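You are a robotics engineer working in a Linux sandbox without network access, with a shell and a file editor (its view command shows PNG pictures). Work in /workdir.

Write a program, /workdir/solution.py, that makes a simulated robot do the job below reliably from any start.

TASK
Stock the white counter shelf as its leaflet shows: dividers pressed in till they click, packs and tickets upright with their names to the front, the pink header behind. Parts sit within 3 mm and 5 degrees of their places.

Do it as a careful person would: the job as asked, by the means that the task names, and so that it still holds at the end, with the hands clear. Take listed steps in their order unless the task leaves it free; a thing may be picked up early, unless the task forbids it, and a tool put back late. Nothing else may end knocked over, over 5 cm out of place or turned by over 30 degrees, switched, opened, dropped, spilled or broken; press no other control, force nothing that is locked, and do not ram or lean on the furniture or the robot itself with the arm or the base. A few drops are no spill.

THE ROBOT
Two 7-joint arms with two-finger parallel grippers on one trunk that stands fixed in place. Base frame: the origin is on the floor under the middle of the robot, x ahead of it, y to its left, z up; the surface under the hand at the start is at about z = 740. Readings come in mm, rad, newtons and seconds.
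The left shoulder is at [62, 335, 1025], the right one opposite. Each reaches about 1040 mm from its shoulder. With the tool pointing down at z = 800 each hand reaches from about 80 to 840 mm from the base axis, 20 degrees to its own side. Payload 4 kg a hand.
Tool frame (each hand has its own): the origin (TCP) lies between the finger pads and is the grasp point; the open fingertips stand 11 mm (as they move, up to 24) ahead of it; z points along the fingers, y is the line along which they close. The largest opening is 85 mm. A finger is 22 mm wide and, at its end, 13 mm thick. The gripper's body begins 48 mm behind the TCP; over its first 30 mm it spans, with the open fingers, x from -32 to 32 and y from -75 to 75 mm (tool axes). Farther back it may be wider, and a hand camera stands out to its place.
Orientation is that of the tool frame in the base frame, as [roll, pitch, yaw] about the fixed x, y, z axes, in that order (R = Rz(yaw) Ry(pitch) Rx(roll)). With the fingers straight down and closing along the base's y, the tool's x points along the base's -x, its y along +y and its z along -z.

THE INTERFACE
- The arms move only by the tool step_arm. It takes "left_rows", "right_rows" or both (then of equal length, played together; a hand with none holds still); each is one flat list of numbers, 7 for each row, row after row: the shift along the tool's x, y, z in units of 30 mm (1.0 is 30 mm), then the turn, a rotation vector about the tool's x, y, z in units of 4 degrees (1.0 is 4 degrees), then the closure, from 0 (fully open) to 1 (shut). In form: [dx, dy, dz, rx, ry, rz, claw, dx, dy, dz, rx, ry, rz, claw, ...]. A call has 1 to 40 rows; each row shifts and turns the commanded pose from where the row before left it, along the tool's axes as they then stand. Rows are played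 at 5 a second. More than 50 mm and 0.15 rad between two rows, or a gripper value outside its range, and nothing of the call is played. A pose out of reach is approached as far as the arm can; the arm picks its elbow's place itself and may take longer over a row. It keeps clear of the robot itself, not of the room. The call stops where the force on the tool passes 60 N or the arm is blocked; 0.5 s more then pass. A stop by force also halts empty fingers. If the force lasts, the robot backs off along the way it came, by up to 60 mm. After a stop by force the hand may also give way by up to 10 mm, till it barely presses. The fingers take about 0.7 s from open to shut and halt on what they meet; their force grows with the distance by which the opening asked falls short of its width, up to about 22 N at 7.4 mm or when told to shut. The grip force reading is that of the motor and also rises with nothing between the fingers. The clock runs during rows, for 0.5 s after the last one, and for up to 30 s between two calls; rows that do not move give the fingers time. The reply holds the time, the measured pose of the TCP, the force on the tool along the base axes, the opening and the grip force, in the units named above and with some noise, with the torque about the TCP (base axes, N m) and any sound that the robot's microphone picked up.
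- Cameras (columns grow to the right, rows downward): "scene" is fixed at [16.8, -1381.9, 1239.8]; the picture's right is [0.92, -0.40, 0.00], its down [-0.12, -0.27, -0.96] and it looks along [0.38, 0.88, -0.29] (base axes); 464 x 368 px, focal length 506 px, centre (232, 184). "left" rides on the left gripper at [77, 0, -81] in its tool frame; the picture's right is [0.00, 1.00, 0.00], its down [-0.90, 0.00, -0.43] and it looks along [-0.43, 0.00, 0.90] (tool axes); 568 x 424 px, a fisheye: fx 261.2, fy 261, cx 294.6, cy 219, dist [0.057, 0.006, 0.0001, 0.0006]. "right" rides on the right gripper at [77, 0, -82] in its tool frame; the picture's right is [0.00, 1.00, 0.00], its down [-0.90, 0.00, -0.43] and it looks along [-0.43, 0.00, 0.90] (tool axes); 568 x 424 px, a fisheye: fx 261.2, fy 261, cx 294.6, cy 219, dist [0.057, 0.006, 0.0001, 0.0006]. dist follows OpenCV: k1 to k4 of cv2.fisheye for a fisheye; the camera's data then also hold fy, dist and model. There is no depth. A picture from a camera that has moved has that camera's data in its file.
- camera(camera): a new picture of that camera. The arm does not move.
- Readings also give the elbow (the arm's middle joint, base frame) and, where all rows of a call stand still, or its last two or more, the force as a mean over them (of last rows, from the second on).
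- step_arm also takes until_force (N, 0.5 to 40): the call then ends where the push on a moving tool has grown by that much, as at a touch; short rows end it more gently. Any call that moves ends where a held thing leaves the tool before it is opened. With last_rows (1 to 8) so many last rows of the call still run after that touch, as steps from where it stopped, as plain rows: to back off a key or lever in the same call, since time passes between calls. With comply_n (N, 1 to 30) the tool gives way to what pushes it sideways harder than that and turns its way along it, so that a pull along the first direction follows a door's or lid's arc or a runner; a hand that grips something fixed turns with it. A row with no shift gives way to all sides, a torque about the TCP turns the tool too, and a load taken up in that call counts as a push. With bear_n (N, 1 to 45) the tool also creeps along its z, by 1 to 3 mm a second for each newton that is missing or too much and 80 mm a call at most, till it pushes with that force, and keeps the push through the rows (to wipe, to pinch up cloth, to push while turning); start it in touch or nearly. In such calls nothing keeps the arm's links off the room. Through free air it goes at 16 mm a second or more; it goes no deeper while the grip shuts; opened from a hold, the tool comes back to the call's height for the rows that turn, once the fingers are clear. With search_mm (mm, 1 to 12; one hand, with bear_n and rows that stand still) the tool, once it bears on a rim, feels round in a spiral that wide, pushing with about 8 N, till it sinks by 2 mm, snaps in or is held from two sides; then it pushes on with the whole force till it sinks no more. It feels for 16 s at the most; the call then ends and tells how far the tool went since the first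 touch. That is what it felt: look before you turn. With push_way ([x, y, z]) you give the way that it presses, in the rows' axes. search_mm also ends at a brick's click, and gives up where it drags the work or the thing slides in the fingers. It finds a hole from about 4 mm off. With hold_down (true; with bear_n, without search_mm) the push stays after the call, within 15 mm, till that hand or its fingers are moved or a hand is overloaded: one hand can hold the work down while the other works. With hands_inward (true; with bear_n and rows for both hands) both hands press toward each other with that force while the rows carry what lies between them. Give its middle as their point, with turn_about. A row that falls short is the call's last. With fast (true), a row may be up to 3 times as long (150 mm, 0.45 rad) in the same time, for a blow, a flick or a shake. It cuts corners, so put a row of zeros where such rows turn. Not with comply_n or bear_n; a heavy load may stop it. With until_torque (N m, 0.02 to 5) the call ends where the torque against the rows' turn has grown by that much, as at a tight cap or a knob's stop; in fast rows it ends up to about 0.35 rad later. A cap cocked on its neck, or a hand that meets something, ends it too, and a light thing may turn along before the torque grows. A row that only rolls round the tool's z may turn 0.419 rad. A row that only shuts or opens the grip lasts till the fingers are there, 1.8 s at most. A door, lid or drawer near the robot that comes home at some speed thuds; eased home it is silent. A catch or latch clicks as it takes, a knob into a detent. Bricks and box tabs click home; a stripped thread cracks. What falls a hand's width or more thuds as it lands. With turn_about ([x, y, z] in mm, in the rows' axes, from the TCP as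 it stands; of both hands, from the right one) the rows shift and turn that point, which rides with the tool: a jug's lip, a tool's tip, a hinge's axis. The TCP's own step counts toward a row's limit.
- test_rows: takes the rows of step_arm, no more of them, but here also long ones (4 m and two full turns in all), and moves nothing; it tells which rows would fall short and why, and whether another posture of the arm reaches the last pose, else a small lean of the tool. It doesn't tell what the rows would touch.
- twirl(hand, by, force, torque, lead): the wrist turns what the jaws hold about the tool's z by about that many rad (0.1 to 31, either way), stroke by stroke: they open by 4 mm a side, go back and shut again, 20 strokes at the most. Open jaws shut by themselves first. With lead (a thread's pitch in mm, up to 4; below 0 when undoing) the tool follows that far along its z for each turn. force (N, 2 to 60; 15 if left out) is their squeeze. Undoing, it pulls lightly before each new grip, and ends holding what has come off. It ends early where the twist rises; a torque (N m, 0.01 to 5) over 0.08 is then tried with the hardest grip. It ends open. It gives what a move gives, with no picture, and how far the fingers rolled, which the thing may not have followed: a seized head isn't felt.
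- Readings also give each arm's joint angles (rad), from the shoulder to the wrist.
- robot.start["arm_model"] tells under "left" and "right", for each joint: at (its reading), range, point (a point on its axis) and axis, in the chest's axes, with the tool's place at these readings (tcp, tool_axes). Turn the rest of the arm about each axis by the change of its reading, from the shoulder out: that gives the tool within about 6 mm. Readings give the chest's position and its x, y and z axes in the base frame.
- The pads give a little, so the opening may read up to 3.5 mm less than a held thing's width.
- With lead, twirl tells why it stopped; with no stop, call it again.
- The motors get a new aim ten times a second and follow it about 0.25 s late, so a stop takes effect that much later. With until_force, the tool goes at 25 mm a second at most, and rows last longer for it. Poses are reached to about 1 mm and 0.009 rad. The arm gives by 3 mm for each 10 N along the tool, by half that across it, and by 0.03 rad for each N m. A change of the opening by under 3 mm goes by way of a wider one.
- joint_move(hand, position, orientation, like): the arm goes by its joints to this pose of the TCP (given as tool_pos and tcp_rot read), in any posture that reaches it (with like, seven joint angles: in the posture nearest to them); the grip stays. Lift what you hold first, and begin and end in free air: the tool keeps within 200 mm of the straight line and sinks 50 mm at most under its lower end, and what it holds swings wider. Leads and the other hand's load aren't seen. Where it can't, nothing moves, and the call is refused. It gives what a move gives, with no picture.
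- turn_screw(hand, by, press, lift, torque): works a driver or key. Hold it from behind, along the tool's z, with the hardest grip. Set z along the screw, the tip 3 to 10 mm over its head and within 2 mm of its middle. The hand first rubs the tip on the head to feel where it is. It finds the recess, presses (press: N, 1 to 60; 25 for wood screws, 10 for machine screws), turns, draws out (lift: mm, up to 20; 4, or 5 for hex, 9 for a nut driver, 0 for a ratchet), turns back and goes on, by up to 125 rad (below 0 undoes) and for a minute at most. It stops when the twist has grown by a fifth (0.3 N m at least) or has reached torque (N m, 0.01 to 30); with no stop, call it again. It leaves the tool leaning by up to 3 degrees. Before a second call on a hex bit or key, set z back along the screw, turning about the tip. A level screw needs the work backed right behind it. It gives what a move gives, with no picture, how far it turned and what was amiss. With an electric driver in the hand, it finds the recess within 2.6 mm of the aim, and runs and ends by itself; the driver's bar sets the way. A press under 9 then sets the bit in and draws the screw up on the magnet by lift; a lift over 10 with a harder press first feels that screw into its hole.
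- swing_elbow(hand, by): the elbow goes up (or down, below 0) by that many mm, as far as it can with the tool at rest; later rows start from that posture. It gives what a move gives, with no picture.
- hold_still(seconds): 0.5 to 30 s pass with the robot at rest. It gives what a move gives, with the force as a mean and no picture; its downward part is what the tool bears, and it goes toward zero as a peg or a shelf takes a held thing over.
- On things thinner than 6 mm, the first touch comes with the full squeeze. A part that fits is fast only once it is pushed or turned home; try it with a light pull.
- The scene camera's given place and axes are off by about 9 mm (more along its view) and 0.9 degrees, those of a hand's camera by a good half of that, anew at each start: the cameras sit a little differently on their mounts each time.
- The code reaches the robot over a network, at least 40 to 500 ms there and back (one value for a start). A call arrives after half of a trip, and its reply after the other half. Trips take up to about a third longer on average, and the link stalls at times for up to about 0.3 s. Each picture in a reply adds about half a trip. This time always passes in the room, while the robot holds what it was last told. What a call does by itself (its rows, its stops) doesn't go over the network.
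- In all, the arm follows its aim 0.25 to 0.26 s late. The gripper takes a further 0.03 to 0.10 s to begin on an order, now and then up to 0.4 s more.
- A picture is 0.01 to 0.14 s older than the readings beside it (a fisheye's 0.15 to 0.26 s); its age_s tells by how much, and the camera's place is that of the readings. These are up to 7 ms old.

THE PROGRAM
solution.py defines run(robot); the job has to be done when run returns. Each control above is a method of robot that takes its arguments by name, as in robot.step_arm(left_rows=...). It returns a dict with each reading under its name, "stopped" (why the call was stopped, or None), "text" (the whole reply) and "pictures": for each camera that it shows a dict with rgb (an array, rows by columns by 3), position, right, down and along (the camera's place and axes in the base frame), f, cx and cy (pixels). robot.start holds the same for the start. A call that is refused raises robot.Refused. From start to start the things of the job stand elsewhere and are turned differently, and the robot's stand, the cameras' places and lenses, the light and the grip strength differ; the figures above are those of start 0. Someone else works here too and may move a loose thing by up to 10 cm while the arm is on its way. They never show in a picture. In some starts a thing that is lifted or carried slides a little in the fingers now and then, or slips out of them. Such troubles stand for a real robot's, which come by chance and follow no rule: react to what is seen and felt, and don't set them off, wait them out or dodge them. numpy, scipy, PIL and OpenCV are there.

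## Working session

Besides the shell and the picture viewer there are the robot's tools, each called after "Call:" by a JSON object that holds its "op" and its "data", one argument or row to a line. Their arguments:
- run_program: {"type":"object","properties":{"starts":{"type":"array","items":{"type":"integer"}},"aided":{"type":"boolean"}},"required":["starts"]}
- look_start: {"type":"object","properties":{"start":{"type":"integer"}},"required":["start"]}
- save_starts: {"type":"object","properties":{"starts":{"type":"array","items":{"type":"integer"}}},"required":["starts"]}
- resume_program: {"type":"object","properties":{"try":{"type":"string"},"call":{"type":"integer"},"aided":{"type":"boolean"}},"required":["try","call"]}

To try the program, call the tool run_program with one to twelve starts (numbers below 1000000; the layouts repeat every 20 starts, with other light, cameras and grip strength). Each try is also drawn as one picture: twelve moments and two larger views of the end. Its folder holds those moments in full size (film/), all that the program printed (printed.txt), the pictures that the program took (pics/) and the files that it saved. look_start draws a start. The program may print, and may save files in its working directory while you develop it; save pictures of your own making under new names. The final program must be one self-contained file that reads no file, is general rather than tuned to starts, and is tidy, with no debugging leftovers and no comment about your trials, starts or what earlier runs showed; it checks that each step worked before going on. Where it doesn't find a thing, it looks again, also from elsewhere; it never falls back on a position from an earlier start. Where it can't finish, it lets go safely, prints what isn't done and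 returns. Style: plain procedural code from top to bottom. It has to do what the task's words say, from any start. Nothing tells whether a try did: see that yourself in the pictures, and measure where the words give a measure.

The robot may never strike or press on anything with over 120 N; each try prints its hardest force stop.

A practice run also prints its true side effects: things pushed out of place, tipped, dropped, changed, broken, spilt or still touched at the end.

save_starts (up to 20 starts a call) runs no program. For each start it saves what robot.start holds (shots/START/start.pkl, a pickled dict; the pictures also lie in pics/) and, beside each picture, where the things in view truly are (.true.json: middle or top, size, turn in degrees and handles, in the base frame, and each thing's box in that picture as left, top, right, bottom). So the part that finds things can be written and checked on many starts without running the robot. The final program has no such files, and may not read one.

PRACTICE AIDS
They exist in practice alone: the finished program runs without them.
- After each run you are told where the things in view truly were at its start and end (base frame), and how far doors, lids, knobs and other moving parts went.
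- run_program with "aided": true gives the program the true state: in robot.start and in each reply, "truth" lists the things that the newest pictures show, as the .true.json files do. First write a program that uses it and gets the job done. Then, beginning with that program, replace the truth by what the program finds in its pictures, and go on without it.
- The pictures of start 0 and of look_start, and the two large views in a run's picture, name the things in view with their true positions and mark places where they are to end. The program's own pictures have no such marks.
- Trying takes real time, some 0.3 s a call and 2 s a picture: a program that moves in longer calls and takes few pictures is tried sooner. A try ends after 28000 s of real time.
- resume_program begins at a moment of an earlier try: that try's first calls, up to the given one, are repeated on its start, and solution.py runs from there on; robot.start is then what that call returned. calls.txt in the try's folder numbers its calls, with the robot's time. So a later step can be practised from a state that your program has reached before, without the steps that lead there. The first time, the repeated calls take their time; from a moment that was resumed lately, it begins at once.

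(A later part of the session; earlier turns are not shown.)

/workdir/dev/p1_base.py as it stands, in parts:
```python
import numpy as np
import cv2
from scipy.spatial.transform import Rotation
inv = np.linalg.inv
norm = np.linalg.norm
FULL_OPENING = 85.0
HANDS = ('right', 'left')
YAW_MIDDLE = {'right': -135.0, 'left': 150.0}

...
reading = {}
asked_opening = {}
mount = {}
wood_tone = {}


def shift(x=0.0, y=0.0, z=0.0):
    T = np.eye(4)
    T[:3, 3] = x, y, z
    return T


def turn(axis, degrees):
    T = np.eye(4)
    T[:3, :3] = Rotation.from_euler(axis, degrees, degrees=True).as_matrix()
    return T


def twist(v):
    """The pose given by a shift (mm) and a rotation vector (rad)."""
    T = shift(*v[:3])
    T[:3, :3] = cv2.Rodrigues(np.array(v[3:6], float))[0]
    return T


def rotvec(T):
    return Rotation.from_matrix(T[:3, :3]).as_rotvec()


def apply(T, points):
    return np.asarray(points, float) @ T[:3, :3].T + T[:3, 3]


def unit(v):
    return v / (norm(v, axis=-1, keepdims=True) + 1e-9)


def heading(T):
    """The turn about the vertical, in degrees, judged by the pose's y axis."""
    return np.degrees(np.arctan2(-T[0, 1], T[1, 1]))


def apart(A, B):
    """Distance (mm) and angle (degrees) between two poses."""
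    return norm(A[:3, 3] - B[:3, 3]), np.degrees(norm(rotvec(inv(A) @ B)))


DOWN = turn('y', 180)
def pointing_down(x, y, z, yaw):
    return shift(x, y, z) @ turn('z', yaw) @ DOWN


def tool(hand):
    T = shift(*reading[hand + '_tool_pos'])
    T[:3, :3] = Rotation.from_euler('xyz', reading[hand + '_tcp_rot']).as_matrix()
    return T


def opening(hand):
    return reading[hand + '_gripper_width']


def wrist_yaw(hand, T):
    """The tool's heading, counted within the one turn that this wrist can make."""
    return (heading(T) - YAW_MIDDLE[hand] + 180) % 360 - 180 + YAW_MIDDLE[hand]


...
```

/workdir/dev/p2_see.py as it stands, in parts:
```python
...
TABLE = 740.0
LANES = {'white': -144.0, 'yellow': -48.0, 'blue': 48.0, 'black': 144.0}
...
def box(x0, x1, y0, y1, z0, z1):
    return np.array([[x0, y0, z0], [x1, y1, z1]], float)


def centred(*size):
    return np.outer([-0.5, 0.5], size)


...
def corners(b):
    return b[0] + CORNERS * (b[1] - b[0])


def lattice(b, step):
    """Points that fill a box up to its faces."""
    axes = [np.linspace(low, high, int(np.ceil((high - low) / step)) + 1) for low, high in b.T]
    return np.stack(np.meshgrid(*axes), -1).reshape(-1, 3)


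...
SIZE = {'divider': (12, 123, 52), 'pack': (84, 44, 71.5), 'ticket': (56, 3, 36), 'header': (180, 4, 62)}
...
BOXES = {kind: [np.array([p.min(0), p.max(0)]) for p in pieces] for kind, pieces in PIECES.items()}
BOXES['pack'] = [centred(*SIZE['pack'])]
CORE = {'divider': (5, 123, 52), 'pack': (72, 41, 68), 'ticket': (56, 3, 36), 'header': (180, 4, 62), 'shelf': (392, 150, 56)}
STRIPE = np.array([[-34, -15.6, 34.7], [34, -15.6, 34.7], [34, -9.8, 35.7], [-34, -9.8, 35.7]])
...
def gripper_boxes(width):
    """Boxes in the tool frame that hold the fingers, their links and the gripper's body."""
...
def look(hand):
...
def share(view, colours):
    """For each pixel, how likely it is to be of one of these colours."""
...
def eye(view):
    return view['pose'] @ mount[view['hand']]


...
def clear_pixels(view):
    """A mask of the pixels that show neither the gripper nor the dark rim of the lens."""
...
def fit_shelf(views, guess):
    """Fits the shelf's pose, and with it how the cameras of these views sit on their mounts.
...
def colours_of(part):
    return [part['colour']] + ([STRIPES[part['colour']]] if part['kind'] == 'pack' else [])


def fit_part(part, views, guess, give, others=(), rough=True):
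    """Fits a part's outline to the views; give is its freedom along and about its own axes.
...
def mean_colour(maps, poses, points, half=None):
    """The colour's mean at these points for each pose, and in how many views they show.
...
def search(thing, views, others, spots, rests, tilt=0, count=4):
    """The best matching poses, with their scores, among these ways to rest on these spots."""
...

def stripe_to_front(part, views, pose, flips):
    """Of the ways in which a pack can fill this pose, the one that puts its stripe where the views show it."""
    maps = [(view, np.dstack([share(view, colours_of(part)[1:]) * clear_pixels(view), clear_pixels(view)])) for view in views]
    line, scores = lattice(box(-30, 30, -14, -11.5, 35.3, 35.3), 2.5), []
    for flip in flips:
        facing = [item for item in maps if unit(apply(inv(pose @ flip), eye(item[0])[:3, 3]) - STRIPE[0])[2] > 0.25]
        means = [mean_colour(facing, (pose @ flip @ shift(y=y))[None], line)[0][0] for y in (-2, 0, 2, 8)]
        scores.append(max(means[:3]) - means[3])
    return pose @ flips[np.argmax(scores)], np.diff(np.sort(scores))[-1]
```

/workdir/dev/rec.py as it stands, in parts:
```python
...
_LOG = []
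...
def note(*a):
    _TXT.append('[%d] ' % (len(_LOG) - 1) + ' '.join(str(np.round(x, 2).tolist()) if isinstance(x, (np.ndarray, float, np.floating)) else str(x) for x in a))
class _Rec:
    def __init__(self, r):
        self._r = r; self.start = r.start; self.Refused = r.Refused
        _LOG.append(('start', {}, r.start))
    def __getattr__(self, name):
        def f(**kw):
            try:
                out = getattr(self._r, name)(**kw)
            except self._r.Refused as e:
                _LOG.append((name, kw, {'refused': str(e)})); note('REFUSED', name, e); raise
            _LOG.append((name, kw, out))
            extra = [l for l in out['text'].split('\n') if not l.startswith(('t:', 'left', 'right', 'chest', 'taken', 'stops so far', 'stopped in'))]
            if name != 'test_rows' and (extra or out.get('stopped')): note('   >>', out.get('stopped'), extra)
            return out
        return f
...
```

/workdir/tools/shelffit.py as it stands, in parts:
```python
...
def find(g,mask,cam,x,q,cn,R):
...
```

View /workdir/view/a.png

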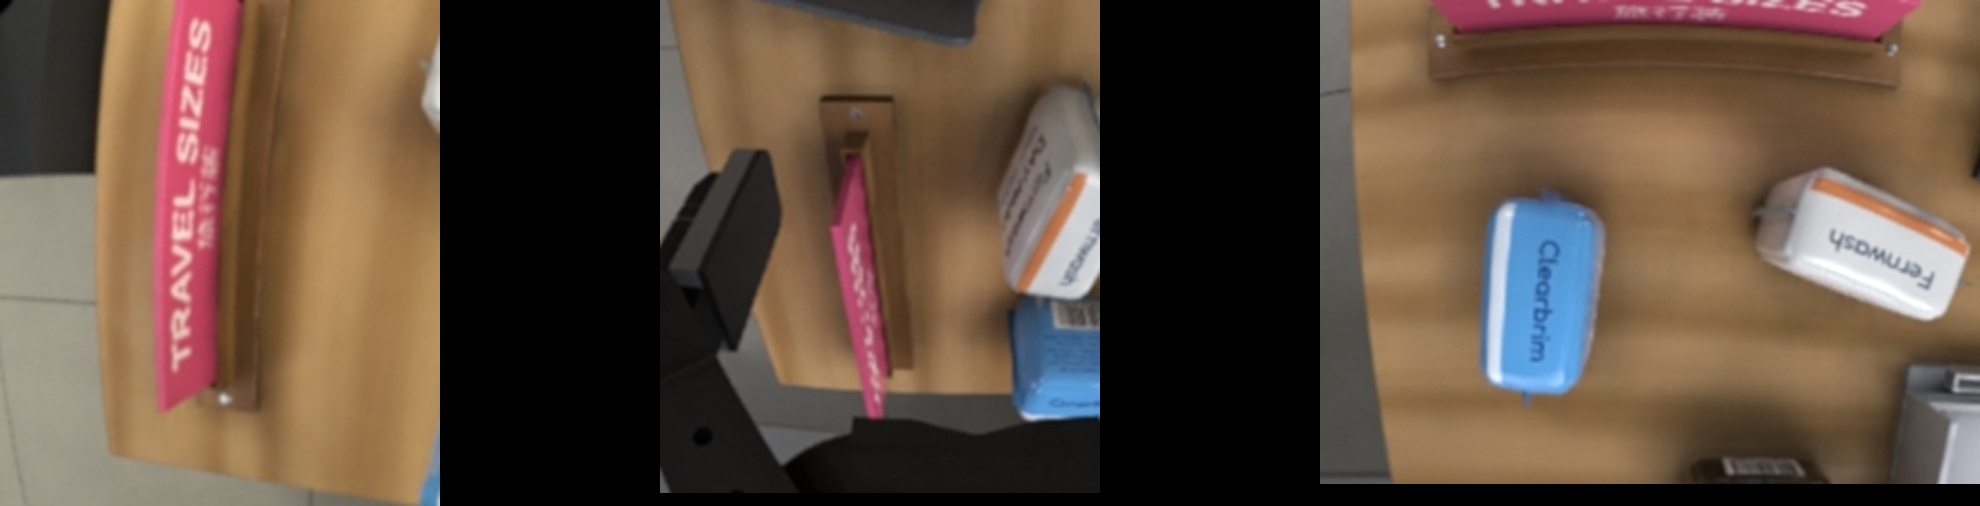

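```bash
cd /workdir && python - <<'E'
s=open('dev/p1_base.py').read()
a=s.index('def wrist_yaw');
head=s[:a].replace("YAW_MIDDLE = {'right': -135.0, 'left': 150.0}","SHOULDER = {'right': np.array([62, -335, 1025]), 'left': np.array([62, 335, 1025])}\nWRIST_RANGE = 158.0").replace("wood_tone = {}\n","wood_tone = {}\nheard = []\n\n\nclass Mishap(Exception):\n    \"\"\"A step did not work out; the part has to be looked at anew.\"\"\"\n").replace("import numpy as np\n","from functools import lru_cache\n\nimport numpy as np\n")
tail='''def bearing(hand, T):
    return np.degrees(np.arctan2(*(T[:3, 3] - SHOULDER[hand])[1::-1]))


def wrist_turn(hand, T):
    """How far the wrist stands from the middle of its range, where the camera faces away from the shoulder."""
    return (heading(T) - bearing(hand, T)) % 360 - 180


def extension(hand, T):
    return norm(apply(T, [0, 0, -309.5]) - SHOULDER[hand])


def reaches(hand, *poses):
    return all(265 < extension(hand, T) < 722 and abs(wrist_turn(hand, T)) < WRIST_RANGE for T in poses)


def stretch(hand, A, B, speed):
    """Poses, one a row, that lead straight from A to B and start and end gently."""
    yaw_a, yaw_b = (bearing(hand, T) + wrist_turn(hand, T) for T in (A, B))
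    lean_a, lean_b = turn('z', -yaw_a) @ A, turn('z', -yaw_b) @ B
    lean = rotvec(inv(lean_a) @ lean_b)
    length = max(norm(B[:3, 3] - A[:3, 3]), 320 * (np.radians(abs(yaw_b - yaw_a)) + norm(lean)))
    sizes = np.ones(1)
    while sizes.sum() < length:
        k = np.arange(len(sizes) + 1)
        sizes = np.minimum(speed, np.minimum(6 * 2.0 ** k, 1.5 * 2.0 ** k[::-1]))
    poses = []
    for s in np.cumsum(sizes) / sizes.sum():
        T = turn('z', yaw_a + s * (yaw_b - yaw_a)) @ lean_a @ twist(np.r_[0, 0, 0, s * lean])
        T[:3, 3] = A[:3, 3] + s * (B[:3, 3] - A[:3, 3])
        poses.append(T)
    return poses


def way_through(hand, goals, speed):
    poses = [tool(hand)]
    for goal in goals:
        poses += stretch(hand, poses[-1], goal, speed)
    return poses[1:]


def rows_through(hand, poses):
    """The rows, as one flat list, that take the tool from where it is through these poses."""
    rows = []
    for A, B in zip([tool(hand)] + poses, poses):
        step = inv(A) @ B
        rows += [*(step[:3, 3] / 30), *(np.degrees(rotvec(step)) / 4), 1 - asked_opening[hand] / FULL_OPENING]
    return [float(value) for value in rows]


def take(reply):
    reading.update(reply)
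    heard.append(str(reply.get('heard', '')))
    return not reply['stopped']


def play(hand, poses, **options):
    """Takes the tool through these poses and tells whether nothing stopped it."""
    rows = rows_through(hand, poses + poses[-1:])
    return all(take(robot.step_arm(**{hand + '_rows': rows[i:i + 280]}, **options)) for i in range(0, len(rows), 280))


def move(hand, *goals, speed=45.0):
    if not play(hand, way_through(hand, goals, speed)):
        raise Mishap(f'the {hand} hand was stopped')
    if max(apart(tool(hand), goals[-1])) > 8:
        raise Mishap(f'the {hand} hand fell short')


def settle(hand, goal):
    """Takes out what is left of the error after a move."""
    for _ in range(4):
        distance, angle = apart(tool(hand), goal)
        if distance > 0.5 or angle > 0.3:
            move(hand, goal, speed=4)


def feel(hand, goal, force, speed):
    """Goes toward the goal and tells whether the tool met something; a touch counts when it repeats."""
    for _ in range(8):
        before = tool(hand)
        if play(hand, way_through(hand, [goal], speed), until_force=force):
            return False
        if apart(before, tool(hand))[0] < 1.2:
            break
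    return True


def set_opening(hand, width):
    asked_opening[hand] = float(np.clip(width, 0, FULL_OPENING))
    play(hand, [tool(hand)])
'''
open('dev/p1_base.py','w').write(head+tail)
s=open('dev/p2_see.py').read()
s=s.replace("""BOXES['pack'] = [centred(*SIZE['pack'])]
""","""BOXES.update({'pack': [centred(*SIZE['pack'])], 'table': [box(-2000, 2000, -2000, 2000, -50, 0)],
              'leaflet': [box(-215, 215, 0, 6, -75, 235)],
              'ticket rack': [box(-31.5, 31.5, -5, 5, -26, -6), box(-52, 52, -18, 18, -26, -18)],
              'header rack': [box(-93, 93, -5.5, 5.5, -39, -15), box(-106, 106, -18, 18, -39, -31)]})
""").replace("'shelf': (392, 150, 56)}","\n        'shelf': (392, 150, 56), 'leaflet': (410, 2, 150)}")
open('dev/p2_see.py','w').write(s)
E
cat > dev/p3_room.py <<'E'


# The room as far as it is known. Each thing has a kind, a colour and a pose; a part also gets a place.

shelf = {'kind': 'shelf', 'colour': 'white'}
fixtures = [{'kind': 'table', 'colour': 'wood', 'pose': shift(z=TABLE)}]
parts = []
work_area = np.zeros((2, 3))
PARKED = {'right': pointing_down(380, -480, 1020, -60), 'left': pointing_down(330, 430, 1020, 55)}
MAP_ORIGIN, MAP_CELL, MAP_SIZE = np.array([0, -900]), 3.0, (350, 600)
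CARRY_HEIGHT, CARRY_GAP = 40.0, 12.0


def name(part):
    return part['kind'] if part['kind'] == 'divider' else f"{part['colour']} {part['kind']}"


def all_but(part=None):
    return [thing for thing in fixtures + parts if thing is not part]


def box_corners(kind, pose):
    return apply(pose, np.concatenate([corners(b) for b in BOXES[kind]]))


def bottom(kind, pose):
    return box_corners(kind, pose)[:, 2].min()


@lru_cache
def gripper_points(width):
    camera, wrist = box(38, 100, -28, 28, -125, -68), box(-46, 46, -46, 46, -330, -150)
    return np.concatenate([lattice(b, 6 if b[1, 2] > -50 else 16) for b in gripper_boxes(width) + [camera, wrist]])


def clearance(points, things):
    """How near the points come to any of the things; below zero where they enter one."""
    nearest = 60.0
    for thing in things:
        local = apply(inv(thing['pose']), points)
        low, high = local.min(0), local.max(0)
        for b in BOXES[thing['kind']]:
            if np.maximum(b[0] - high, low - b[1]).max() < nearest:
                beyond = np.maximum(b[0] - local, local - b[1])
                nearest = min(nearest, (norm(beyond.clip(0), axis=1) + beyond.max(1).clip(max=0)).min())
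    return nearest


def room_for(width, poses, things):
    return min(clearance(apply(T, gripper_points(round(width))), things) for T in poses)


def travel(hand, goal):
    """Takes the empty hand to the goal, above everything and, where the leaflet is in the way, in front of it."""
    here, width = tool(hand), asked_opening[hand]
    if max(apart(here, goal)) < 15:
        return move(hand, goal)
    tallest = max([TABLE + 92] + [box_corners(part['kind'], part['pose'])[:, 2].max() for part in parts])
    ends = [shift(z=max(0, tallest + 15 - apply(T, gripper_points(round(width)))[:, 2].min())) @ T for T in (here, goal)]
    for back in (0, 60, 120):
        stops = [ends[0]] + [shift(-back) @ T for T in ends if back] + [ends[1]]
        if room_for(width, way_through(hand, stops, 45)[2::2] + ends, [f for f in fixtures if f['kind'] == 'leaflet']) > 5:
            break
    else:
        stops = ends
    move(hand, *stops, goal)


def make_way_for(hand):
    """Parks the other hand."""
    other = HANDS[1 - HANDS.index(hand)]
    if apart(tool(other), PARKED[other])[0] > 20:
        travel(other, PARKED[other])


def map_cells(points):
    return np.clip(np.round((points[..., :2] - MAP_ORIGIN) / MAP_CELL).astype(np.int32), 0, np.subtract(MAP_SIZE, 1))


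def skyline(things):
    """A map of how high the things stand above the table."""
    heights = np.zeros(MAP_SIZE, np.float32)
    blocks = [apply(thing['pose'], corners(b)) for thing in things for b in BOXES[thing['kind']]]
    for block in sorted(blocks, key=lambda block: block[:, 2].max()):
        cv2.fillConvexPoly(heights, cv2.convexHull(map_cells(block)[:, ::-1].copy()), block[:, 2].max() - TABLE)
    return heights


def beneath(heights, footprint, margin):
    """The map of the greatest height under a footprint, for each place of its origin."""
    cells = np.round(footprint[:, 1::-1] / MAP_CELL).astype(np.int32)
    pad = round(margin / MAP_CELL)
    half = abs(cells).max() + pad
    kernel = np.zeros((2 * half + 1,) * 2, np.uint8)
    cv2.fillConvexPoly(kernel, cv2.convexHull(cells + half), 1)
    return cv2.dilate(heights, cv2.dilate(kernel, cv2.getStructuringElement(cv2.MORPH_ELLIPSE, (2 * pad + 1,) * 2)))


def route(hand, part, held, goal):
    """Poses of the tool that bring the held part to the goal, round things rather than high over them.

    The way has two straight legs; the part is turned where they meet."""
    kind, ends = part['kind'], (tool(hand) @ held, goal)
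    load = np.r_[box_corners(kind, np.eye(4)), apply(inv(held), corners(centred(22, opening(hand) + 26, 0)))]
    heights = skyline(all_but(part))
    bends = np.r_[[T[:3, 3] for T in ends], lattice(work_area, 15)]
    cost, levels = 0, []
    for T in ends:
        line = T[:3, 3] + np.linspace(0, 1, 120)[:, None, None] * (bends - T[:3, 3])
        under = beneath(heights, load @ T[:3, :3].T, 4)[tuple(map_cells(line).T)].max(1)
        levels.append(np.maximum(under + CARRY_GAP, CARRY_HEIGHT))
        cost = cost + (norm((bends - T[:3, 3])[:, :2], axis=1) + 30) * levels[-1]
    swept = np.concatenate([apply(turn('z', angle), load @ T[:3, :3].T) for T in ends for angle in range(0, 360, 15)])
    if apart(*ends)[1] > 3:
        levels.append(np.maximum(beneath(heights, swept, 6)[tuple(map_cells(bends).T)] + CARRY_GAP, levels[1]))
    best = (cost + 150 * levels[-1]).argmin()
    first, second, turning = (levels[i][best] for i in (0, 1, -1))
    stops = [(0, ends[0][:3, 3], first), (0, bends[best], first), (0, bends[best], turning), (1, bends[best], turning),
             (1, bends[best], second), (1, goal[:3, 3], second)]
    poses = []
    for end, (x, y, _), level in stops:
        T = ends[end]
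        pose = shift(x - T[0, 3], y - T[1, 3], TABLE + level - bottom(kind, T)) @ T @ inv(held)
        if not poses or max(apart(pose, poses[-1])) > 0.5:
            poses.append(pose)
    note('route', name(part), bends[best][:2], first, turning, second)
    return poses + [goal @ inv(held)]
E
cat > dev/p4_find.py <<'E'


# Finding things.

READY = {'left': pointing_down(450, 250, 1020, 20), 'right': pointing_down(450, -230, 1020, -20)}
READY_JOINTS = [0.0, 0.3, -0.3, 1.65, 0.1, 1.25, 2.4]
FLIPS = [np.eye(4), turn('z', 180), turn('x', 180), turn('y', 180)]
ON_THE_LEVEL = [10, 10, 0, 0, 0, 0.2]

# Places to look from, as x and y from the shelf, height above the table and heading.
SHELF_VIEWS = {'left': [(0, 130, 150, 10), (0, 150, 160, 90), (-50, 170, 170, 180)],
               'right': [(0, -110, 150, -20), (0, 90, 150, 0), (-20, 100, 150, -90), (-50, 0, 170, -180), (0, -130, 160, -90)]}
# Parts of the table: the hand that looks, the area from the shelf, what may stand there, and the views.
AREAS = [('left', box(-200, 230, 180, 520, 0, 0), ['pack'],
          [(0, 420, 200, 90), (90, 330, 200, 30), (-60, 350, 200, 30), (-40, 250, 200, 270)]),
         ('right', box(-200, 230, -500, -180, 0, 0), ['pack'],
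          [(0, -450, 200, -90), (110, -350, 200, -30), (-60, -330, 200, -30), (-40, -260, 200, -270)]),
         ('right', box(-290, -100, -460, -200, 0, 0), ['header'],
          [(-190, -340, 170, -180), (-190, -290, 170, -140), (-230, -320, 170, -30)]),
         ('right', box(-290, -100, -190, 120, 0, 0), ['divider'],
          [(-180, -150, 150, -90), (-180, -30, 150, -20), (-180, 70, 150, -270)]),
         ('right', box(-290, -130, 20, 360, 0, 0), ['ticket'],
          [(-220, 110, 120, 0), (-220, 190, 120, 0), (-220, 270, 120, 0)])]
STOCK = [('pack', colour) for colour in LANES] * 2 + [('divider', 'black')] * 3 + [('header', 'pink')]
STOCK += [('ticket', colour) for colour in LANES]


def view_from(hand, x, y, height, yaw):
    """A picture from this place, or from as near to it as the arm and the things around allow."""
    T = pointing_down(x, y, TABLE + height, yaw)
    for _ in range(40):
        excess = wrist_turn(hand, T) - np.clip(wrist_turn(hand, T), 4 - WRIST_RANGE, WRIST_RANGE - 4)
        T = T @ turn('z', excess)
        if not reaches(hand, T):
            T = shift(*unit(T[:2, 3] - SHOULDER[hand][:2]) * (12 if extension(hand, T) < 400 else -12)) @ T
        elif room_for(asked_opening[hand], [T], all_but()) < 15:
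            T = shift(-8, 0, 12) @ T
        else:
            break
    travel(hand, T)
    return look(hand)


def views_by_shelf(hand, places, offset=(0, 0, 0)):
    make_way_for(hand)
    x, y = shelf['pose'][:2, 3]
    return [view_from(hand, *np.add((x + dx, y + dy, height), offset), yaw) for dx, dy, height, yaw in places]


def standing(kind, headings=range(0, 180, 12)):
    """Upright poses over the origin; tickets and the header stand on the floor of a rack."""
    height = CORE[kind][2] / 2 if kind == 'shelf' else SIZE[kind][2] / 2 + 8 * (kind in ('ticket', 'header'))
    return [turn('z', angle) @ shift(z=height) for angle in headings]


def get_ready():
    """Brings each arm into the posture that all its moves start from."""
    for hand, T in READY.items():
        asked_opening[hand], mount[hand] = FULL_OPENING, np.eye(4)
        try:
            take(robot.joint_move(hand=hand, position=T[:3, 3].tolist(), like=READY_JOINTS,
                                  orientation=Rotation.from_matrix(T[:3, :3]).as_euler('xyz').tolist()))
        except robot.Refused:
            move(hand, T)


def find_shelf(hand, overview):
    """Measures the shelf's pose, and with it how this hand's camera sits."""
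    spots = lattice(box(350, 750, -400, 150, TABLE, TABLE), 12)
    for attempt in range(3):
        mount[hand] = np.eye(4)
        if attempt or 'pose' not in shelf:
            pose = search(shelf, overview, [], spots, standing('shelf', range(-130, -49, 10)))[0][1]
            shelf['pose'] = shift(z=TABLE - pose[2, 3]) @ pose
        views = views_by_shelf(hand, SHELF_VIEWS[hand], (-15 * attempt, 0, 20 * attempt))
        for _ in range(2):
            shelf['pose'], quality = fit_shelf(views, shelf['pose'])
        note('shelf', hand, shelf['pose'][:2, 3], heading(shelf['pose']), quality, mount[hand][:3, 3], 1000 * rotvec(mount[hand]))
        if quality > 0.74:
            return
        overview = overview + [view_from(hand, 430, y, 300, heading(READY[hand])) for y in (-200, 0)]
    raise Mishap('the shelf was not found')


def find_leaflet(views):
    """The leaflet leans back behind the shelf; it is taken to stand as near to it as it can."""
    x, y = shelf['pose'][:2, 3]
    leaflet, leaning = {'kind': 'leaflet', 'colour': 'white'}, turn('z', -90) @ turn('x', -30) @ shift(z=75)
    spots = lattice(box(x + 90, x + 170, y - 200, y + 200, TABLE, TABLE), 10)
    middle = search(leaflet, views, [shelf], spots, [leaning])[0][1][1, 3]
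    fixtures.append(dict(leaflet, pose=shift(x + 88, middle, TABLE) @ leaning))
    note('leaflet', middle - y)


def rack_for(part, pose):
    return [{'kind': part['kind'] + ' rack', 'colour': 'wood', 'pose': pose}] * (part['kind'] in ('ticket', 'header'))


def find_standing(part, areas):
    """Looks for a part where such parts stand at first; gives how well it matches, and its pose."""
    kind, candidates = part['kind'], []
    for area, kinds, views in areas:
        if kind in kinds:
            spots = lattice(area + shelf['pose'][:3, 3], 4 if kind == 'ticket' else 7)
            rests = standing(kind, range(-102, -77, 6)) if kind in ('ticket', 'header') else standing(kind)
            candidates.append((*search(part, views, all_but(), spots, rests, count=3)[0], views))
    score, pose, views = max(candidates, key=lambda candidate: candidate[0])
    if kind == 'pack':
        pose, quality = fit_pack(part, views, pose, FLIPS[:2], ON_THE_LEVEL)
    else:
        pose, quality = fit_part(part, views, pose, ON_THE_LEVEL, all_but() + rack_for(part, pose))
    note('found', name(part), pose[:2, 3], heading(pose), score, quality)
    return min(score, quality), pose


def fit_pack(part, views, pose, flips, give):
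    """Fits a pack whose front is not known yet."""
    fits = [fit_part(part, views, pose @ flip, give, all_but(part)) for flip in flips]
    return max(fits, key=lambda fit: fit[1] + stripe_score(part, views, fit[0]))


def survey():
    """Finds the shelf, the leaflet and all parts; gives the names of those that it could not find."""
    get_ready()
    overview = [look(hand) for hand in HANDS]
    areas, missing = [(area, kinds, []) for _, area, kinds, _ in AREAS], list(STOCK)
    for attempt, offset in enumerate([(0, 0, 0), (-40, 50, 40), (40, -50, 20)]):
        for hand in ('left', 'right'):
            if not attempt:
                find_shelf(hand, overview)
                if shelf not in fixtures:
                    fixtures.append(shelf)
                    find_leaflet(overview)
            for (looker, _, kinds, places), (area, _, views) in zip(AREAS, areas):
                if looker == hand and any(kind in kinds for kind, _ in missing):
                    views += views_by_shelf(hand, places, offset)
        for kind, colour in list(missing):
            part = {'kind': kind, 'colour': colour, 'place': None}
            match, part['pose'] = find_standing(part, [(area + np.outer([-1, 1], [40, 40, 0]) * attempt, *rest) for area, *rest in areas])
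            if match > 0.42:
                missing.remove((kind, colour))
                parts.append(part)
                fixtures.extend(rack_for(part, part['pose']))
        if not missing:
            break
    middles = np.array([thing['pose'][:3, 3] for thing in parts + [shelf]])
    work_area[:] = box(middles[:, 0].min() + 20, shelf['pose'][0, 3] + 70, middles[:, 1].min(), middles[:, 1].max(), TABLE, TABLE)


def look_around(hand, point, sides):
    """Pictures of a point from several sides."""
    make_way_for(hand)
    toward = bearing(hand, shift(*point))
    headings = [toward + 180 + wrist for wrist in {2: (-50, 50), 4: (-135, -45, 45, 135)}[sides]]
    if wrist_turn(hand, tool(hand)) > 0:
        headings.reverse()
    return [view_from(hand, *apply(shift(*point) @ turn('z', yaw), [-30, 0, 0])[:2], point[2] - TABLE + 110, yaw) for yaw in headings]


def find_again(part):
    """Looks for a part that is not where it was, first near there and then farther off."""
    kind, last = part['kind'], part['pose'][:3, 3].copy()
    hand = 'right' if extension('right', pointing_down(*last[:2], TABLE + 140, 0)) < 740 else 'left'
    views = look_around(hand, last, 4)
    spots = lattice(box(-130, 130, -130, 130, 0, 0) + [*last[:2], TABLE], 7)
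    score, pose = search(part, views, all_but(part), spots, standing(kind))[0]
    if kind == 'pack':
        pose, quality = fit_pack(part, views, pose, FLIPS[:2], ON_THE_LEVEL)
    else:
        pose, quality = fit_part(part, views, pose, ON_THE_LEVEL, all_but(part))
    note('again', name(part), pose[:3, 3], heading(pose), score, quality)
    if score > 0.45 and quality > 0.62:
        part['pose'] = pose
        return True
    return False
E
cat > dev/p5_job.py <<'E'


# Handling the parts.

# For each kind: the turn that lays the fingers' line across the part, its width there, the room that the
# open fingers may leave, and places for the TCP in the part's frame, the best first.
GRIPS = {'divider': (90, 3.0, (20, 11), [(0, 0, 22), (0, 20, 22), (0, -20, 22)]),
         'pack': (0, 43.5, (18, 10, 5), [(0, 0, 30), (0, 0, 38), (15, 0, 32), (-15, 0, 32)]),
         'ticket': (90, 56.0, (9,), [(0, -3.5, 18)]),
         'header': (0, 4.0, (20,), [(0, 0, 24)])}
# How far above its seat a part meets the mouth of its groove or slot.
MOUTH = {'divider': 9.0, 'ticket': 11.0, 'header': 16.0}
HOVER = {'divider': 40, 'pack': 42, 'ticket': 36, 'header': 44}
PACK_LEAN = 9.0
ATTEMPTS = 6


def places_of(part):
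    """The places that the leaflet shows for such a part, in the shelf's frame, in the order of filling."""
    u = LANES.get(part['colour'])
    return {'divider': [(96, 0, 37), (0, 0, 37), (-96, 0, 37)], 'pack': [(u, 29, 55.75), (u, -29, 55.75)],
            'ticket': [(u, -75, 29)], 'header': [(0, 68, 106)]}[part['kind']]


def seats(part):
    """The poses in which a part is where it belongs."""
    return [shelf['pose'] @ shift(*part['place']) @ flip for flip in FLIPS[:2 if part['kind'] in ('divider', 'header') else 1]]


def misfit(part):
    return min((apart(part['pose'], seat) for seat in seats(part)), key=lambda gap: gap[1])


def is_seated(part):
    distance, angle = misfit(part)
    return distance < 2.2 and angle < 3.5


def grips_of(kind):
    """Ways to hold a part, as the tool's pose in the part's frame and the opening to come with."""
    across, width, spares, points = GRIPS[kind]
    return [(shift(*point) @ turn('z', across + half) @ DOWN, width + spare)
            for point in points for spare in spares for half in (0, 180)]


def choose_grip(hand, part, goals):
    """The grip with enough room that this hand can take here and bring to one of the goals, or None."""
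    best, best_score = None, 0
    for i, (grip, width) in enumerate(grips_of(part['kind'])):
        T = part['pose'] @ grip
        ends = [goal for goal in goals if reaches(hand, goal @ grip, shift(z=30) @ goal @ grip)]
        if ends and reaches(hand, T, shift(z=HOVER[part['kind']]) @ T):
            goal = min(ends, key=lambda goal: abs(wrist_turn(hand, goal @ grip) - wrist_turn(hand, T)))
            room = room_for(width, [T], all_but(part))
            wrists = abs(wrist_turn(hand, T)) + abs(wrist_turn(hand, goal @ grip))
            score = min(room, 4) + 0.02 * min(room, 30) + 4 - 0.15 * (i // 2) - 0.002 * wrists
            if room > -1 and score > best_score:
                best, best_score = (grip, width, goal), score
    return best


def check_held(hand, part):
    width = GRIPS[part['kind']][1]
    if not 0.5 * width < opening(hand) < width + 4:
        raise Mishap(f'the {name(part)} is not in the fingers')


def pick_up(hand, part, grip, width):
    """Grips the part after a last look from just above it; gives its pose in the tool's frame."""
    kind = part['kind']
    make_way_for(hand)
    set_opening(hand, width)
    for _ in range(3):
        travel(hand, shift(z=HOVER[kind]) @ part['pose'] @ grip)
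        give = [0.7, 5, 0, 0, 0, 0.05] if kind == 'header' else ON_THE_LEVEL
        pose, quality = fit_part(part, [look(hand)], part['pose'], give, all_but(part), rough=kind == 'pack')
        change = max(apart(pose, part['pose']))
        note('hover', name(part), (inv(part['pose']) @ pose)[:3, 3], heading(inv(part['pose']) @ pose), quality, truth_error(part, pose))
        if quality < 0.5:
            raise Mishap(f'the {name(part)} is not where it was')
        part['pose'] = pose
        if change < 4:
            break
    T = part['pose'] @ grip
    settle(hand, shift(z=HOVER[kind]) @ T)
    if feel(hand, T, 5, 3):
        raise Mishap(f'the fingers met something at the {name(part)}')
    settle(hand, T)
    off = inv(tool(hand)) @ T
    set_opening(hand, 0)
    check_held(hand, part)
    return twist([off[0, 3], 0, off[2, 3], 0, rotvec(off)[1], 0]) @ inv(grip)


def measure_held(hand, part, held):
    """The part's pose in the tool's frame as the camera shows it; a part may slide and swing between the pads."""
    check_held(hand, part)
    view, along = look(hand), abs(held[:3, :3].T)
    give = np.r_[along @ [0.8, 0, 4], along @ [0, 0.03, 0]]
    fits = [fit_part(part, [view], shift(z=-slid) @ tool(hand) @ held, give * (give > 0.1 * np.r_[1, 1, 1, 0.1, 0.1, 0.1]), rough=False)
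            for slid in (0, 4, 8, 12)]
    pose, quality = max(fits, key=lambda fit: fit[1] + 0.04 * (fit is fits[0]))
    note('held', name(part), (inv(tool(hand)) @ pose - held)[:3, 3], np.degrees(rotvec(inv(tool(hand)) @ pose @ inv(held))), [round(f[1], 2) for f in fits], truth_error(part, pose))
    return inv(tool(hand)) @ pose if quality > 0.45 else held


def carry(hand, part, held, goal):
    """Carries the part to the goal; gives its pose in the tool's frame on arrival."""
    move(hand, *route(hand, part, held, goal), speed=30)
    return measure_held(hand, part, held)


def let_go(hand, part, held):
    """Opens the fingers a little and draws them back off the part."""
    part['pose'] = tool(hand) @ held
    set_opening(hand, GRIPS[part['kind']][1] + (4.5 if part['kind'] == 'pack' else 9))
    move(hand, tool(hand) @ shift(z=-38), speed=5)


def set_down(hand, part, held, pose):
    """Lowers the part until it stands."""
    settle(hand, shift(z=8) @ pose @ inv(held))
    touched = feel(hand, shift(z=-6) @ pose @ inv(held), 3, 1)
    check_held(hand, part)
    note('set down', touched, (inv(pose) @ tool(hand) @ held)[:3, 3])
    if (tool(hand) @ held)[2, 3] > pose[2, 3] + 11:
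        raise Mishap(f'the {name(part)} met something')
    let_go(hand, part, held)


def put_in_lane(hand, part, held, seat):
    """Brings a pack in from the lane's front and stands it on its front edge, leaning forward.

    That leaves room for the finger behind it, and the pack rights itself as the finger leaves."""
    edge = shift(0, -22, -35.75)
    leaning = seat @ edge @ turn('x', PACK_LEAN) @ inv(edge)
    lift, front = shift(z=CARRY_HEIGHT - 20), shift(y=-108 - part['place'][1])
    held = carry(hand, part, held, lift @ seat @ front)
    settle(hand, lift @ seat @ front @ inv(seat) @ leaning @ inv(held))
    if feel(hand, lift @ leaning @ inv(held), 8, 5):
        raise Mishap(f'the {name(part)} met something')
    set_down(hand, part, measure_held(hand, part, held), leaning)


def put_in_slot(hand, part, held, seat):
    """Lowers a divider, ticket or header into its groove or slot, feeling for the mouth, and presses it home."""
    kind = part['kind']
    axes = shelf['pose'][:3, :3]
    above = MOUTH[kind] + (14 if kind == 'divider' else 6)
    held = carry(hand, part, held, shift(*axes @ [0, -8 if kind == 'divider' else 0, above + 6]) @ seat)
    for du, dv in ((0, 0), (0, 1), (0, -1), (1.2, 0), (-1.2, 0), (0, 2.2), (0, -2.2), (2.4, 0), (-2.4, 0)):
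        aim = shift(*axes @ [du, dv + 0.3 * (kind == 'divider'), 0]) @ seat @ inv(held)
        move(hand, shift(z=above) @ aim, speed=6)
        settle(hand, shift(z=above) @ aim)
        for level in sorted({MOUTH[kind] + 2, MOUTH[kind] - 3.5}, reverse=True):
            if feel(hand, shift(z=level) @ aim, 3.5, 1):
                break
        check_held(hand, part)
        gap = tool(hand)[2, 3] - aim[2, 3]
        note('mouth', name(part), du, dv, gap, (inv(shelf['pose']) @ tool(hand) @ held)[:3, 3] - part['place'], truth_error(part, seat))
        if gap < MOUTH[kind] - 2:
            heard.clear()
            feel(hand, shift(z=-gap - 5) @ tool(hand), 16 if kind == 'divider' else 6, 1)
            note('home', name(part), tool(hand)[2, 3] - aim[2, 3], heard)
            part['clicked'] = 'snap' in ' '.join(heard)
            return let_go(hand, part, held)
        move(hand, shift(z=above) @ aim, speed=6)
        held = measure_held(hand, part, held)
    raise Mishap(f'the {name(part)} did not go in')


def free_spots(part):
    """Poses on the bare table, the nearest first, that the right hand reaches with ease."""
    heights = beneath(skyline(all_but(part)), box_corners(part['kind'], part['pose']) - part['pose'][:3, 3], 32)
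    spots = [spot for spot in lattice(work_area, 15) if heights[tuple(map_cells(spot))] < 1
             and extension('right', pointing_down(*spot[:2], TABLE + 110, 0)) < 700]
    spots.sort(key=lambda spot: norm(spot - part['pose'][:3, 3]))
    return [shift(*spot[:2] - part['pose'][:2, 3]) @ part['pose'] for spot in spots]


def bring_nearer(part):
    """Sets a part down where the right hand can take it."""
    for spot in free_spots(part)[:30]:
        goals = [spot @ turn('z', angle) for angle in (0, 45, -45, 90, -90)]
        goals = [goal for goal in goals if choose_grip('right', dict(part, pose=goal), seats(part))]
        for hand in HANDS:
            choice = choose_grip(hand, part, goals)
            if choice:
                grip, width, goal = choice
                held = pick_up(hand, part, grip, width)
                held = carry(hand, part, held, shift(z=15) @ goal)
                return set_down(hand, part, held, goal)
    raise Mishap(f'no hand can take the {name(part)}')


def inspect(part):
    """Measures how a part sits after it was put in."""
    hand, seat = 'right', min(seats(part), key=lambda seat: apart(seat, part['pose'])[1])
    views = [look(hand), view_from(hand, *(seat @ shift(0, -25, 0))[:2, 3], seat[2, 3] - TABLE + 110, heading(tool(hand)) + np.sign(wrist_turn(hand, tool(hand))) * -70)]
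    pose, quality = fit_part(part, views, seat, [3, 3, 1, 0.01, 0.01, 0.05], all_but(part), rough=False)
    note('inspect', name(part), (inv(seat) @ pose)[:3, 3], np.degrees(rotvec(inv(seat) @ pose)), quality, 'TRUE', truth_error(part, seat))
    part['pose'] = pose
    if quality < 0.4:
        raise Mishap(f'the {name(part)} is not seen in its place')


def free_hands():
    for hand in HANDS:
        if asked_opening[hand] == 0:
            set_opening(hand, opening(hand) + 8)
        if tool(hand)[2, 3] < TABLE + 140:
            play(hand, way_through(hand, [shift(z=TABLE + 140 - tool(hand)[2, 3]) @ tool(hand)], 15))


def put_in(part):
    """Brings one part to its place, whatever happens on the way; tells whether it is there."""
    for _ in range(ATTEMPTS):
        hand = 'right'
        try:
            choice = choose_grip(hand, part, seats(part))
            if not choice:
                bring_nearer(part)
                continue
            grip, width, seat = choice
            held = pick_up(hand, part, grip, width)
            (put_in_lane if part['kind'] == 'pack' else put_in_slot)(hand, part, held, seat)
            inspect(part)
            return is_seated(part)
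        except Mishap as mishap:
            note('MISHAP', mishap)
            for hand in HANDS:
                if asked_opening[hand] == 0:
                    part['pose'] = shift(*tool(hand)[:2, 3], TABLE + 30)
            free_hands()
            if not find_again(part):
                return False
    return False


def run(the_robot):
    global robot
    robot = the_robot
    reading.update(robot.start)
    survey()
    for kind in ('divider', 'pack', 'ticket', 'header'):
        waiting = [part for part in parts if part['kind'] == kind]
        while waiting:
            part = min(waiting, key=lambda part: norm(apply(inv(shelf['pose']), part['pose'][:3, 3]) - [60, -160, 0]))
            waiting = [other for other in waiting if other is not part]
            taken = [other['place'] for other in parts]
            part['place'] = next(place for place in places_of(part) if place not in taken)
            if not put_in(part):
                print(f'Not done: the {name(part)} is not in its place.')
    views_by_shelf('right', [(-30, -90, 210, -20), (-30, 90, 210, 0)])
    travel('right', PARKED['right'])
E
python - <<'E'
s=open('/workdir/dev/p2_see.py').read()
a=s.index('def stripe_to_front')
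s=s[:a]+'''def stripe_score(part, views, pose):
    """How much more of its stripe's colour a pack in this pose has on the stripe than beside it."""
    maps = [(view, np.dstack([share(view, colours_of(part)[1:]) * clear_pixels(view), clear_pixels(view)]))
            for view in views if unit(apply(inv(pose), eye(view)[:3, 3]) - STRIPE[0])[2] > 0.25]
    line = lattice(box(-30, 30, -14, -11.5, 35.3, 35.3), 2.5)
    on, beside = mean_colour(maps, np.array([pose, pose @ shift(y=8)]), line)[0]
    return on - beside
'''
open('/workdir/dev/p2_see.py','w').write(s)
s=open('/workdir/dev/rec.py').read()
s=s.replace("class _Rec:",'''def truth_error(part, pose):
    """truth minus belief, in the believed frame"""
    for m, kw, r in reversed(_LOG[-3:]):
        c = [t for t in r.get('truth', []) if part['kind'] in t['name'] and (part['kind'] in ('divider', 'header') or part['colour'] in t['name'])]
        if c:
            t = min(c, key=lambda t: norm(np.subtract(t['centre'], pose[:3, 3])))
            d = apply(inv(pose), t['centre'])
            return 'T%s y%.0f t%s' % (np.round(d, 1).tolist(), (t['yaw'] - heading(pose) + 90) % 180 - 90, t['tilt'])
    return 'T?'
class _Rec:''')
s=s.replace("if name != 'test_rows' and (extra or out.get('stopped')): note('   >>', out.get('stopped'), extra)","if name != 'test_rows' and (extra or out.get('stopped')) and not (not extra and 'changed by as much' in out['stopped']): note('   >>', (out.get('stopped') or '')[:90], [e[:120] for e in extra])")
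open('/workdir/dev/rec.py','w').write(s)
E
cat > build.sh <<'E'
#!/bin/sh
cd /workdir
cat dev/p1_base.py > solution.py; printf '\n\n' >> solution.py
cat dev/p2_see.py dev/p3_room.py dev/p4_find.py dev/p5_job.py $1 dev/rec.py >> solution.py
python -c "import ast;ast.parse(open('solution.py').read())"
E
chmod +x build.sh; ./build.sh; wc -l solution.py; python -m pyflakes solution.py 2>&1 | head
```

```text
1167 solution.py
python3.13: No module named pyflakes
```

Call:
{"op": "run_program", "data": {
  "starts": [7],
  "aided": true
}}

```text
start 7: the program ran to its end; ended at 1208 s after 503 calls; force stops 0; side effects: ps blue front is still touched; picture: runs/013_start7/film.png
truly, at the start (base frame, mm): counter shelf middle [481.0, -108.0, 785.0], turned -90.0 degrees; white travel pack middle [639.0, 264.0, 776.0], turned -108.0 degrees; white travel pack middle [397.0, -395.0, 776.0], turned 141.0 degrees; white lane ticket middle [287.0, 47.0, 766.0], turned -90.0 degrees; yellow travel pack middle [549.0, -498.0, 776.0], turned 98.0 degrees; yellow travel pack middle [355.0, 163.0, 776.0], turned 92.0 degrees; yellow lane ticket middle [287.0, 198.0, 766.0], turned -90.0 degrees; blue travel pack middle [430.0, -511.0, 776.0], turned 72.0 degrees; blue travel pack middle [540.0, 195.0, 776.0], turned -72.0 degrees; blue lane ticket middle [287.0, -27.0, 766.0], turned -90.0 degrees; black travel pack middle [453.0, 275.0, 776.0], turned 91.0 degrees; black travel pack middle [593.0, -382.0, 776.0], turned -115.0 degrees; black lane ticket middle [287.0, 123.0, 766.0], turned -90.0 degrees; pink header board middle [292.0, -425.0, 779.0], turned -90.0 degrees; lane divider middle [287.0, -133.0, 766.0], turned -101.0 degrees; lane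 divider middle [307.0, -188.0, 766.0], turned -78.0 degrees
truly, at the end (base frame, mm): counter shelf middle [483.0, -108.0, 785.0], turned -89.0 degrees; white travel pack middle [639.0, 264.0, 776.0], turned -108.0 degrees; white travel pack middle [504.0, 36.0, 796.0], turned -89.0 degrees; white lane ticket middle [287.0, 47.0, 766.0], turned -90.0 degrees; yellow travel pack middle [446.0, -62.0, 796.0], turned -89.0 degrees; yellow travel pack middle [512.0, -59.0, 796.0], turned -90.0 degrees; yellow lane ticket middle [287.0, 198.0, 766.0], turned -90.0 degrees; blue travel pack middle [504.0, -155.0, 796.0], turned -90.0 degrees; blue travel pack middle [491.0, -166.0, 867.0], turned -34.0 degrees; blue lane ticket middle [287.0, -27.0, 766.0], turned -90.0 degrees; black travel pack middle [453.0, 275.0, 776.0], turned 91.0 degrees; black travel pack middle [593.0, -382.0, 776.0], turned -115.0 degrees; black lane ticket middle [287.0, 123.0, 766.0], turned -90.0 degrees; pink header board middle [292.0, -425.0, 779.0], turned -90.0 degrees; lane divider middle [485.0, -108.0, 778.0], turned -89.0 degrees; lane divider middle [487.0, -204.0, 785.0], turned -89.0 degrees
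Not done: the divider is not in its place.
Not done: the white pack is not in its place.
Not done: the blue pack is not in its place.
Not done: the yellow pack is not in its place.

  File "solution.py", line 861, in find_again
    views = look_around(hand, last, 4)
  File "solution.py", line 854, in look_around
    return [view_from(hand, *apply(shift(*point) @ turn('z', yaw), [-30, 0, 0])[:2], point[2] - TABLE + 110, yaw) for yaw in headings]
            ~~~~~~~~~^^^^^^^^^^^^^^^^^^^^^^^^^^^^^^^^^^^^^^^^^^^^^^^^^^^^^^^^^^^^^^^^^^^^^^^^^^^^^^^^^^^^^^^^^^^^
  File "solution.py", line 737, in view_from
    travel(hand, T)
    ~~~~~~^^^^^^^^^
  File "solution.py", line 636, in travel
    move(hand, *stops, goal)
    ~~~~^^^^^^^^^^^^^^^^^^^^
  File "solution.py", line 152, in move
    raise Mishap(f'the {hand} hand fell short')
<run_path>.Mishap: the right hand fell short
```

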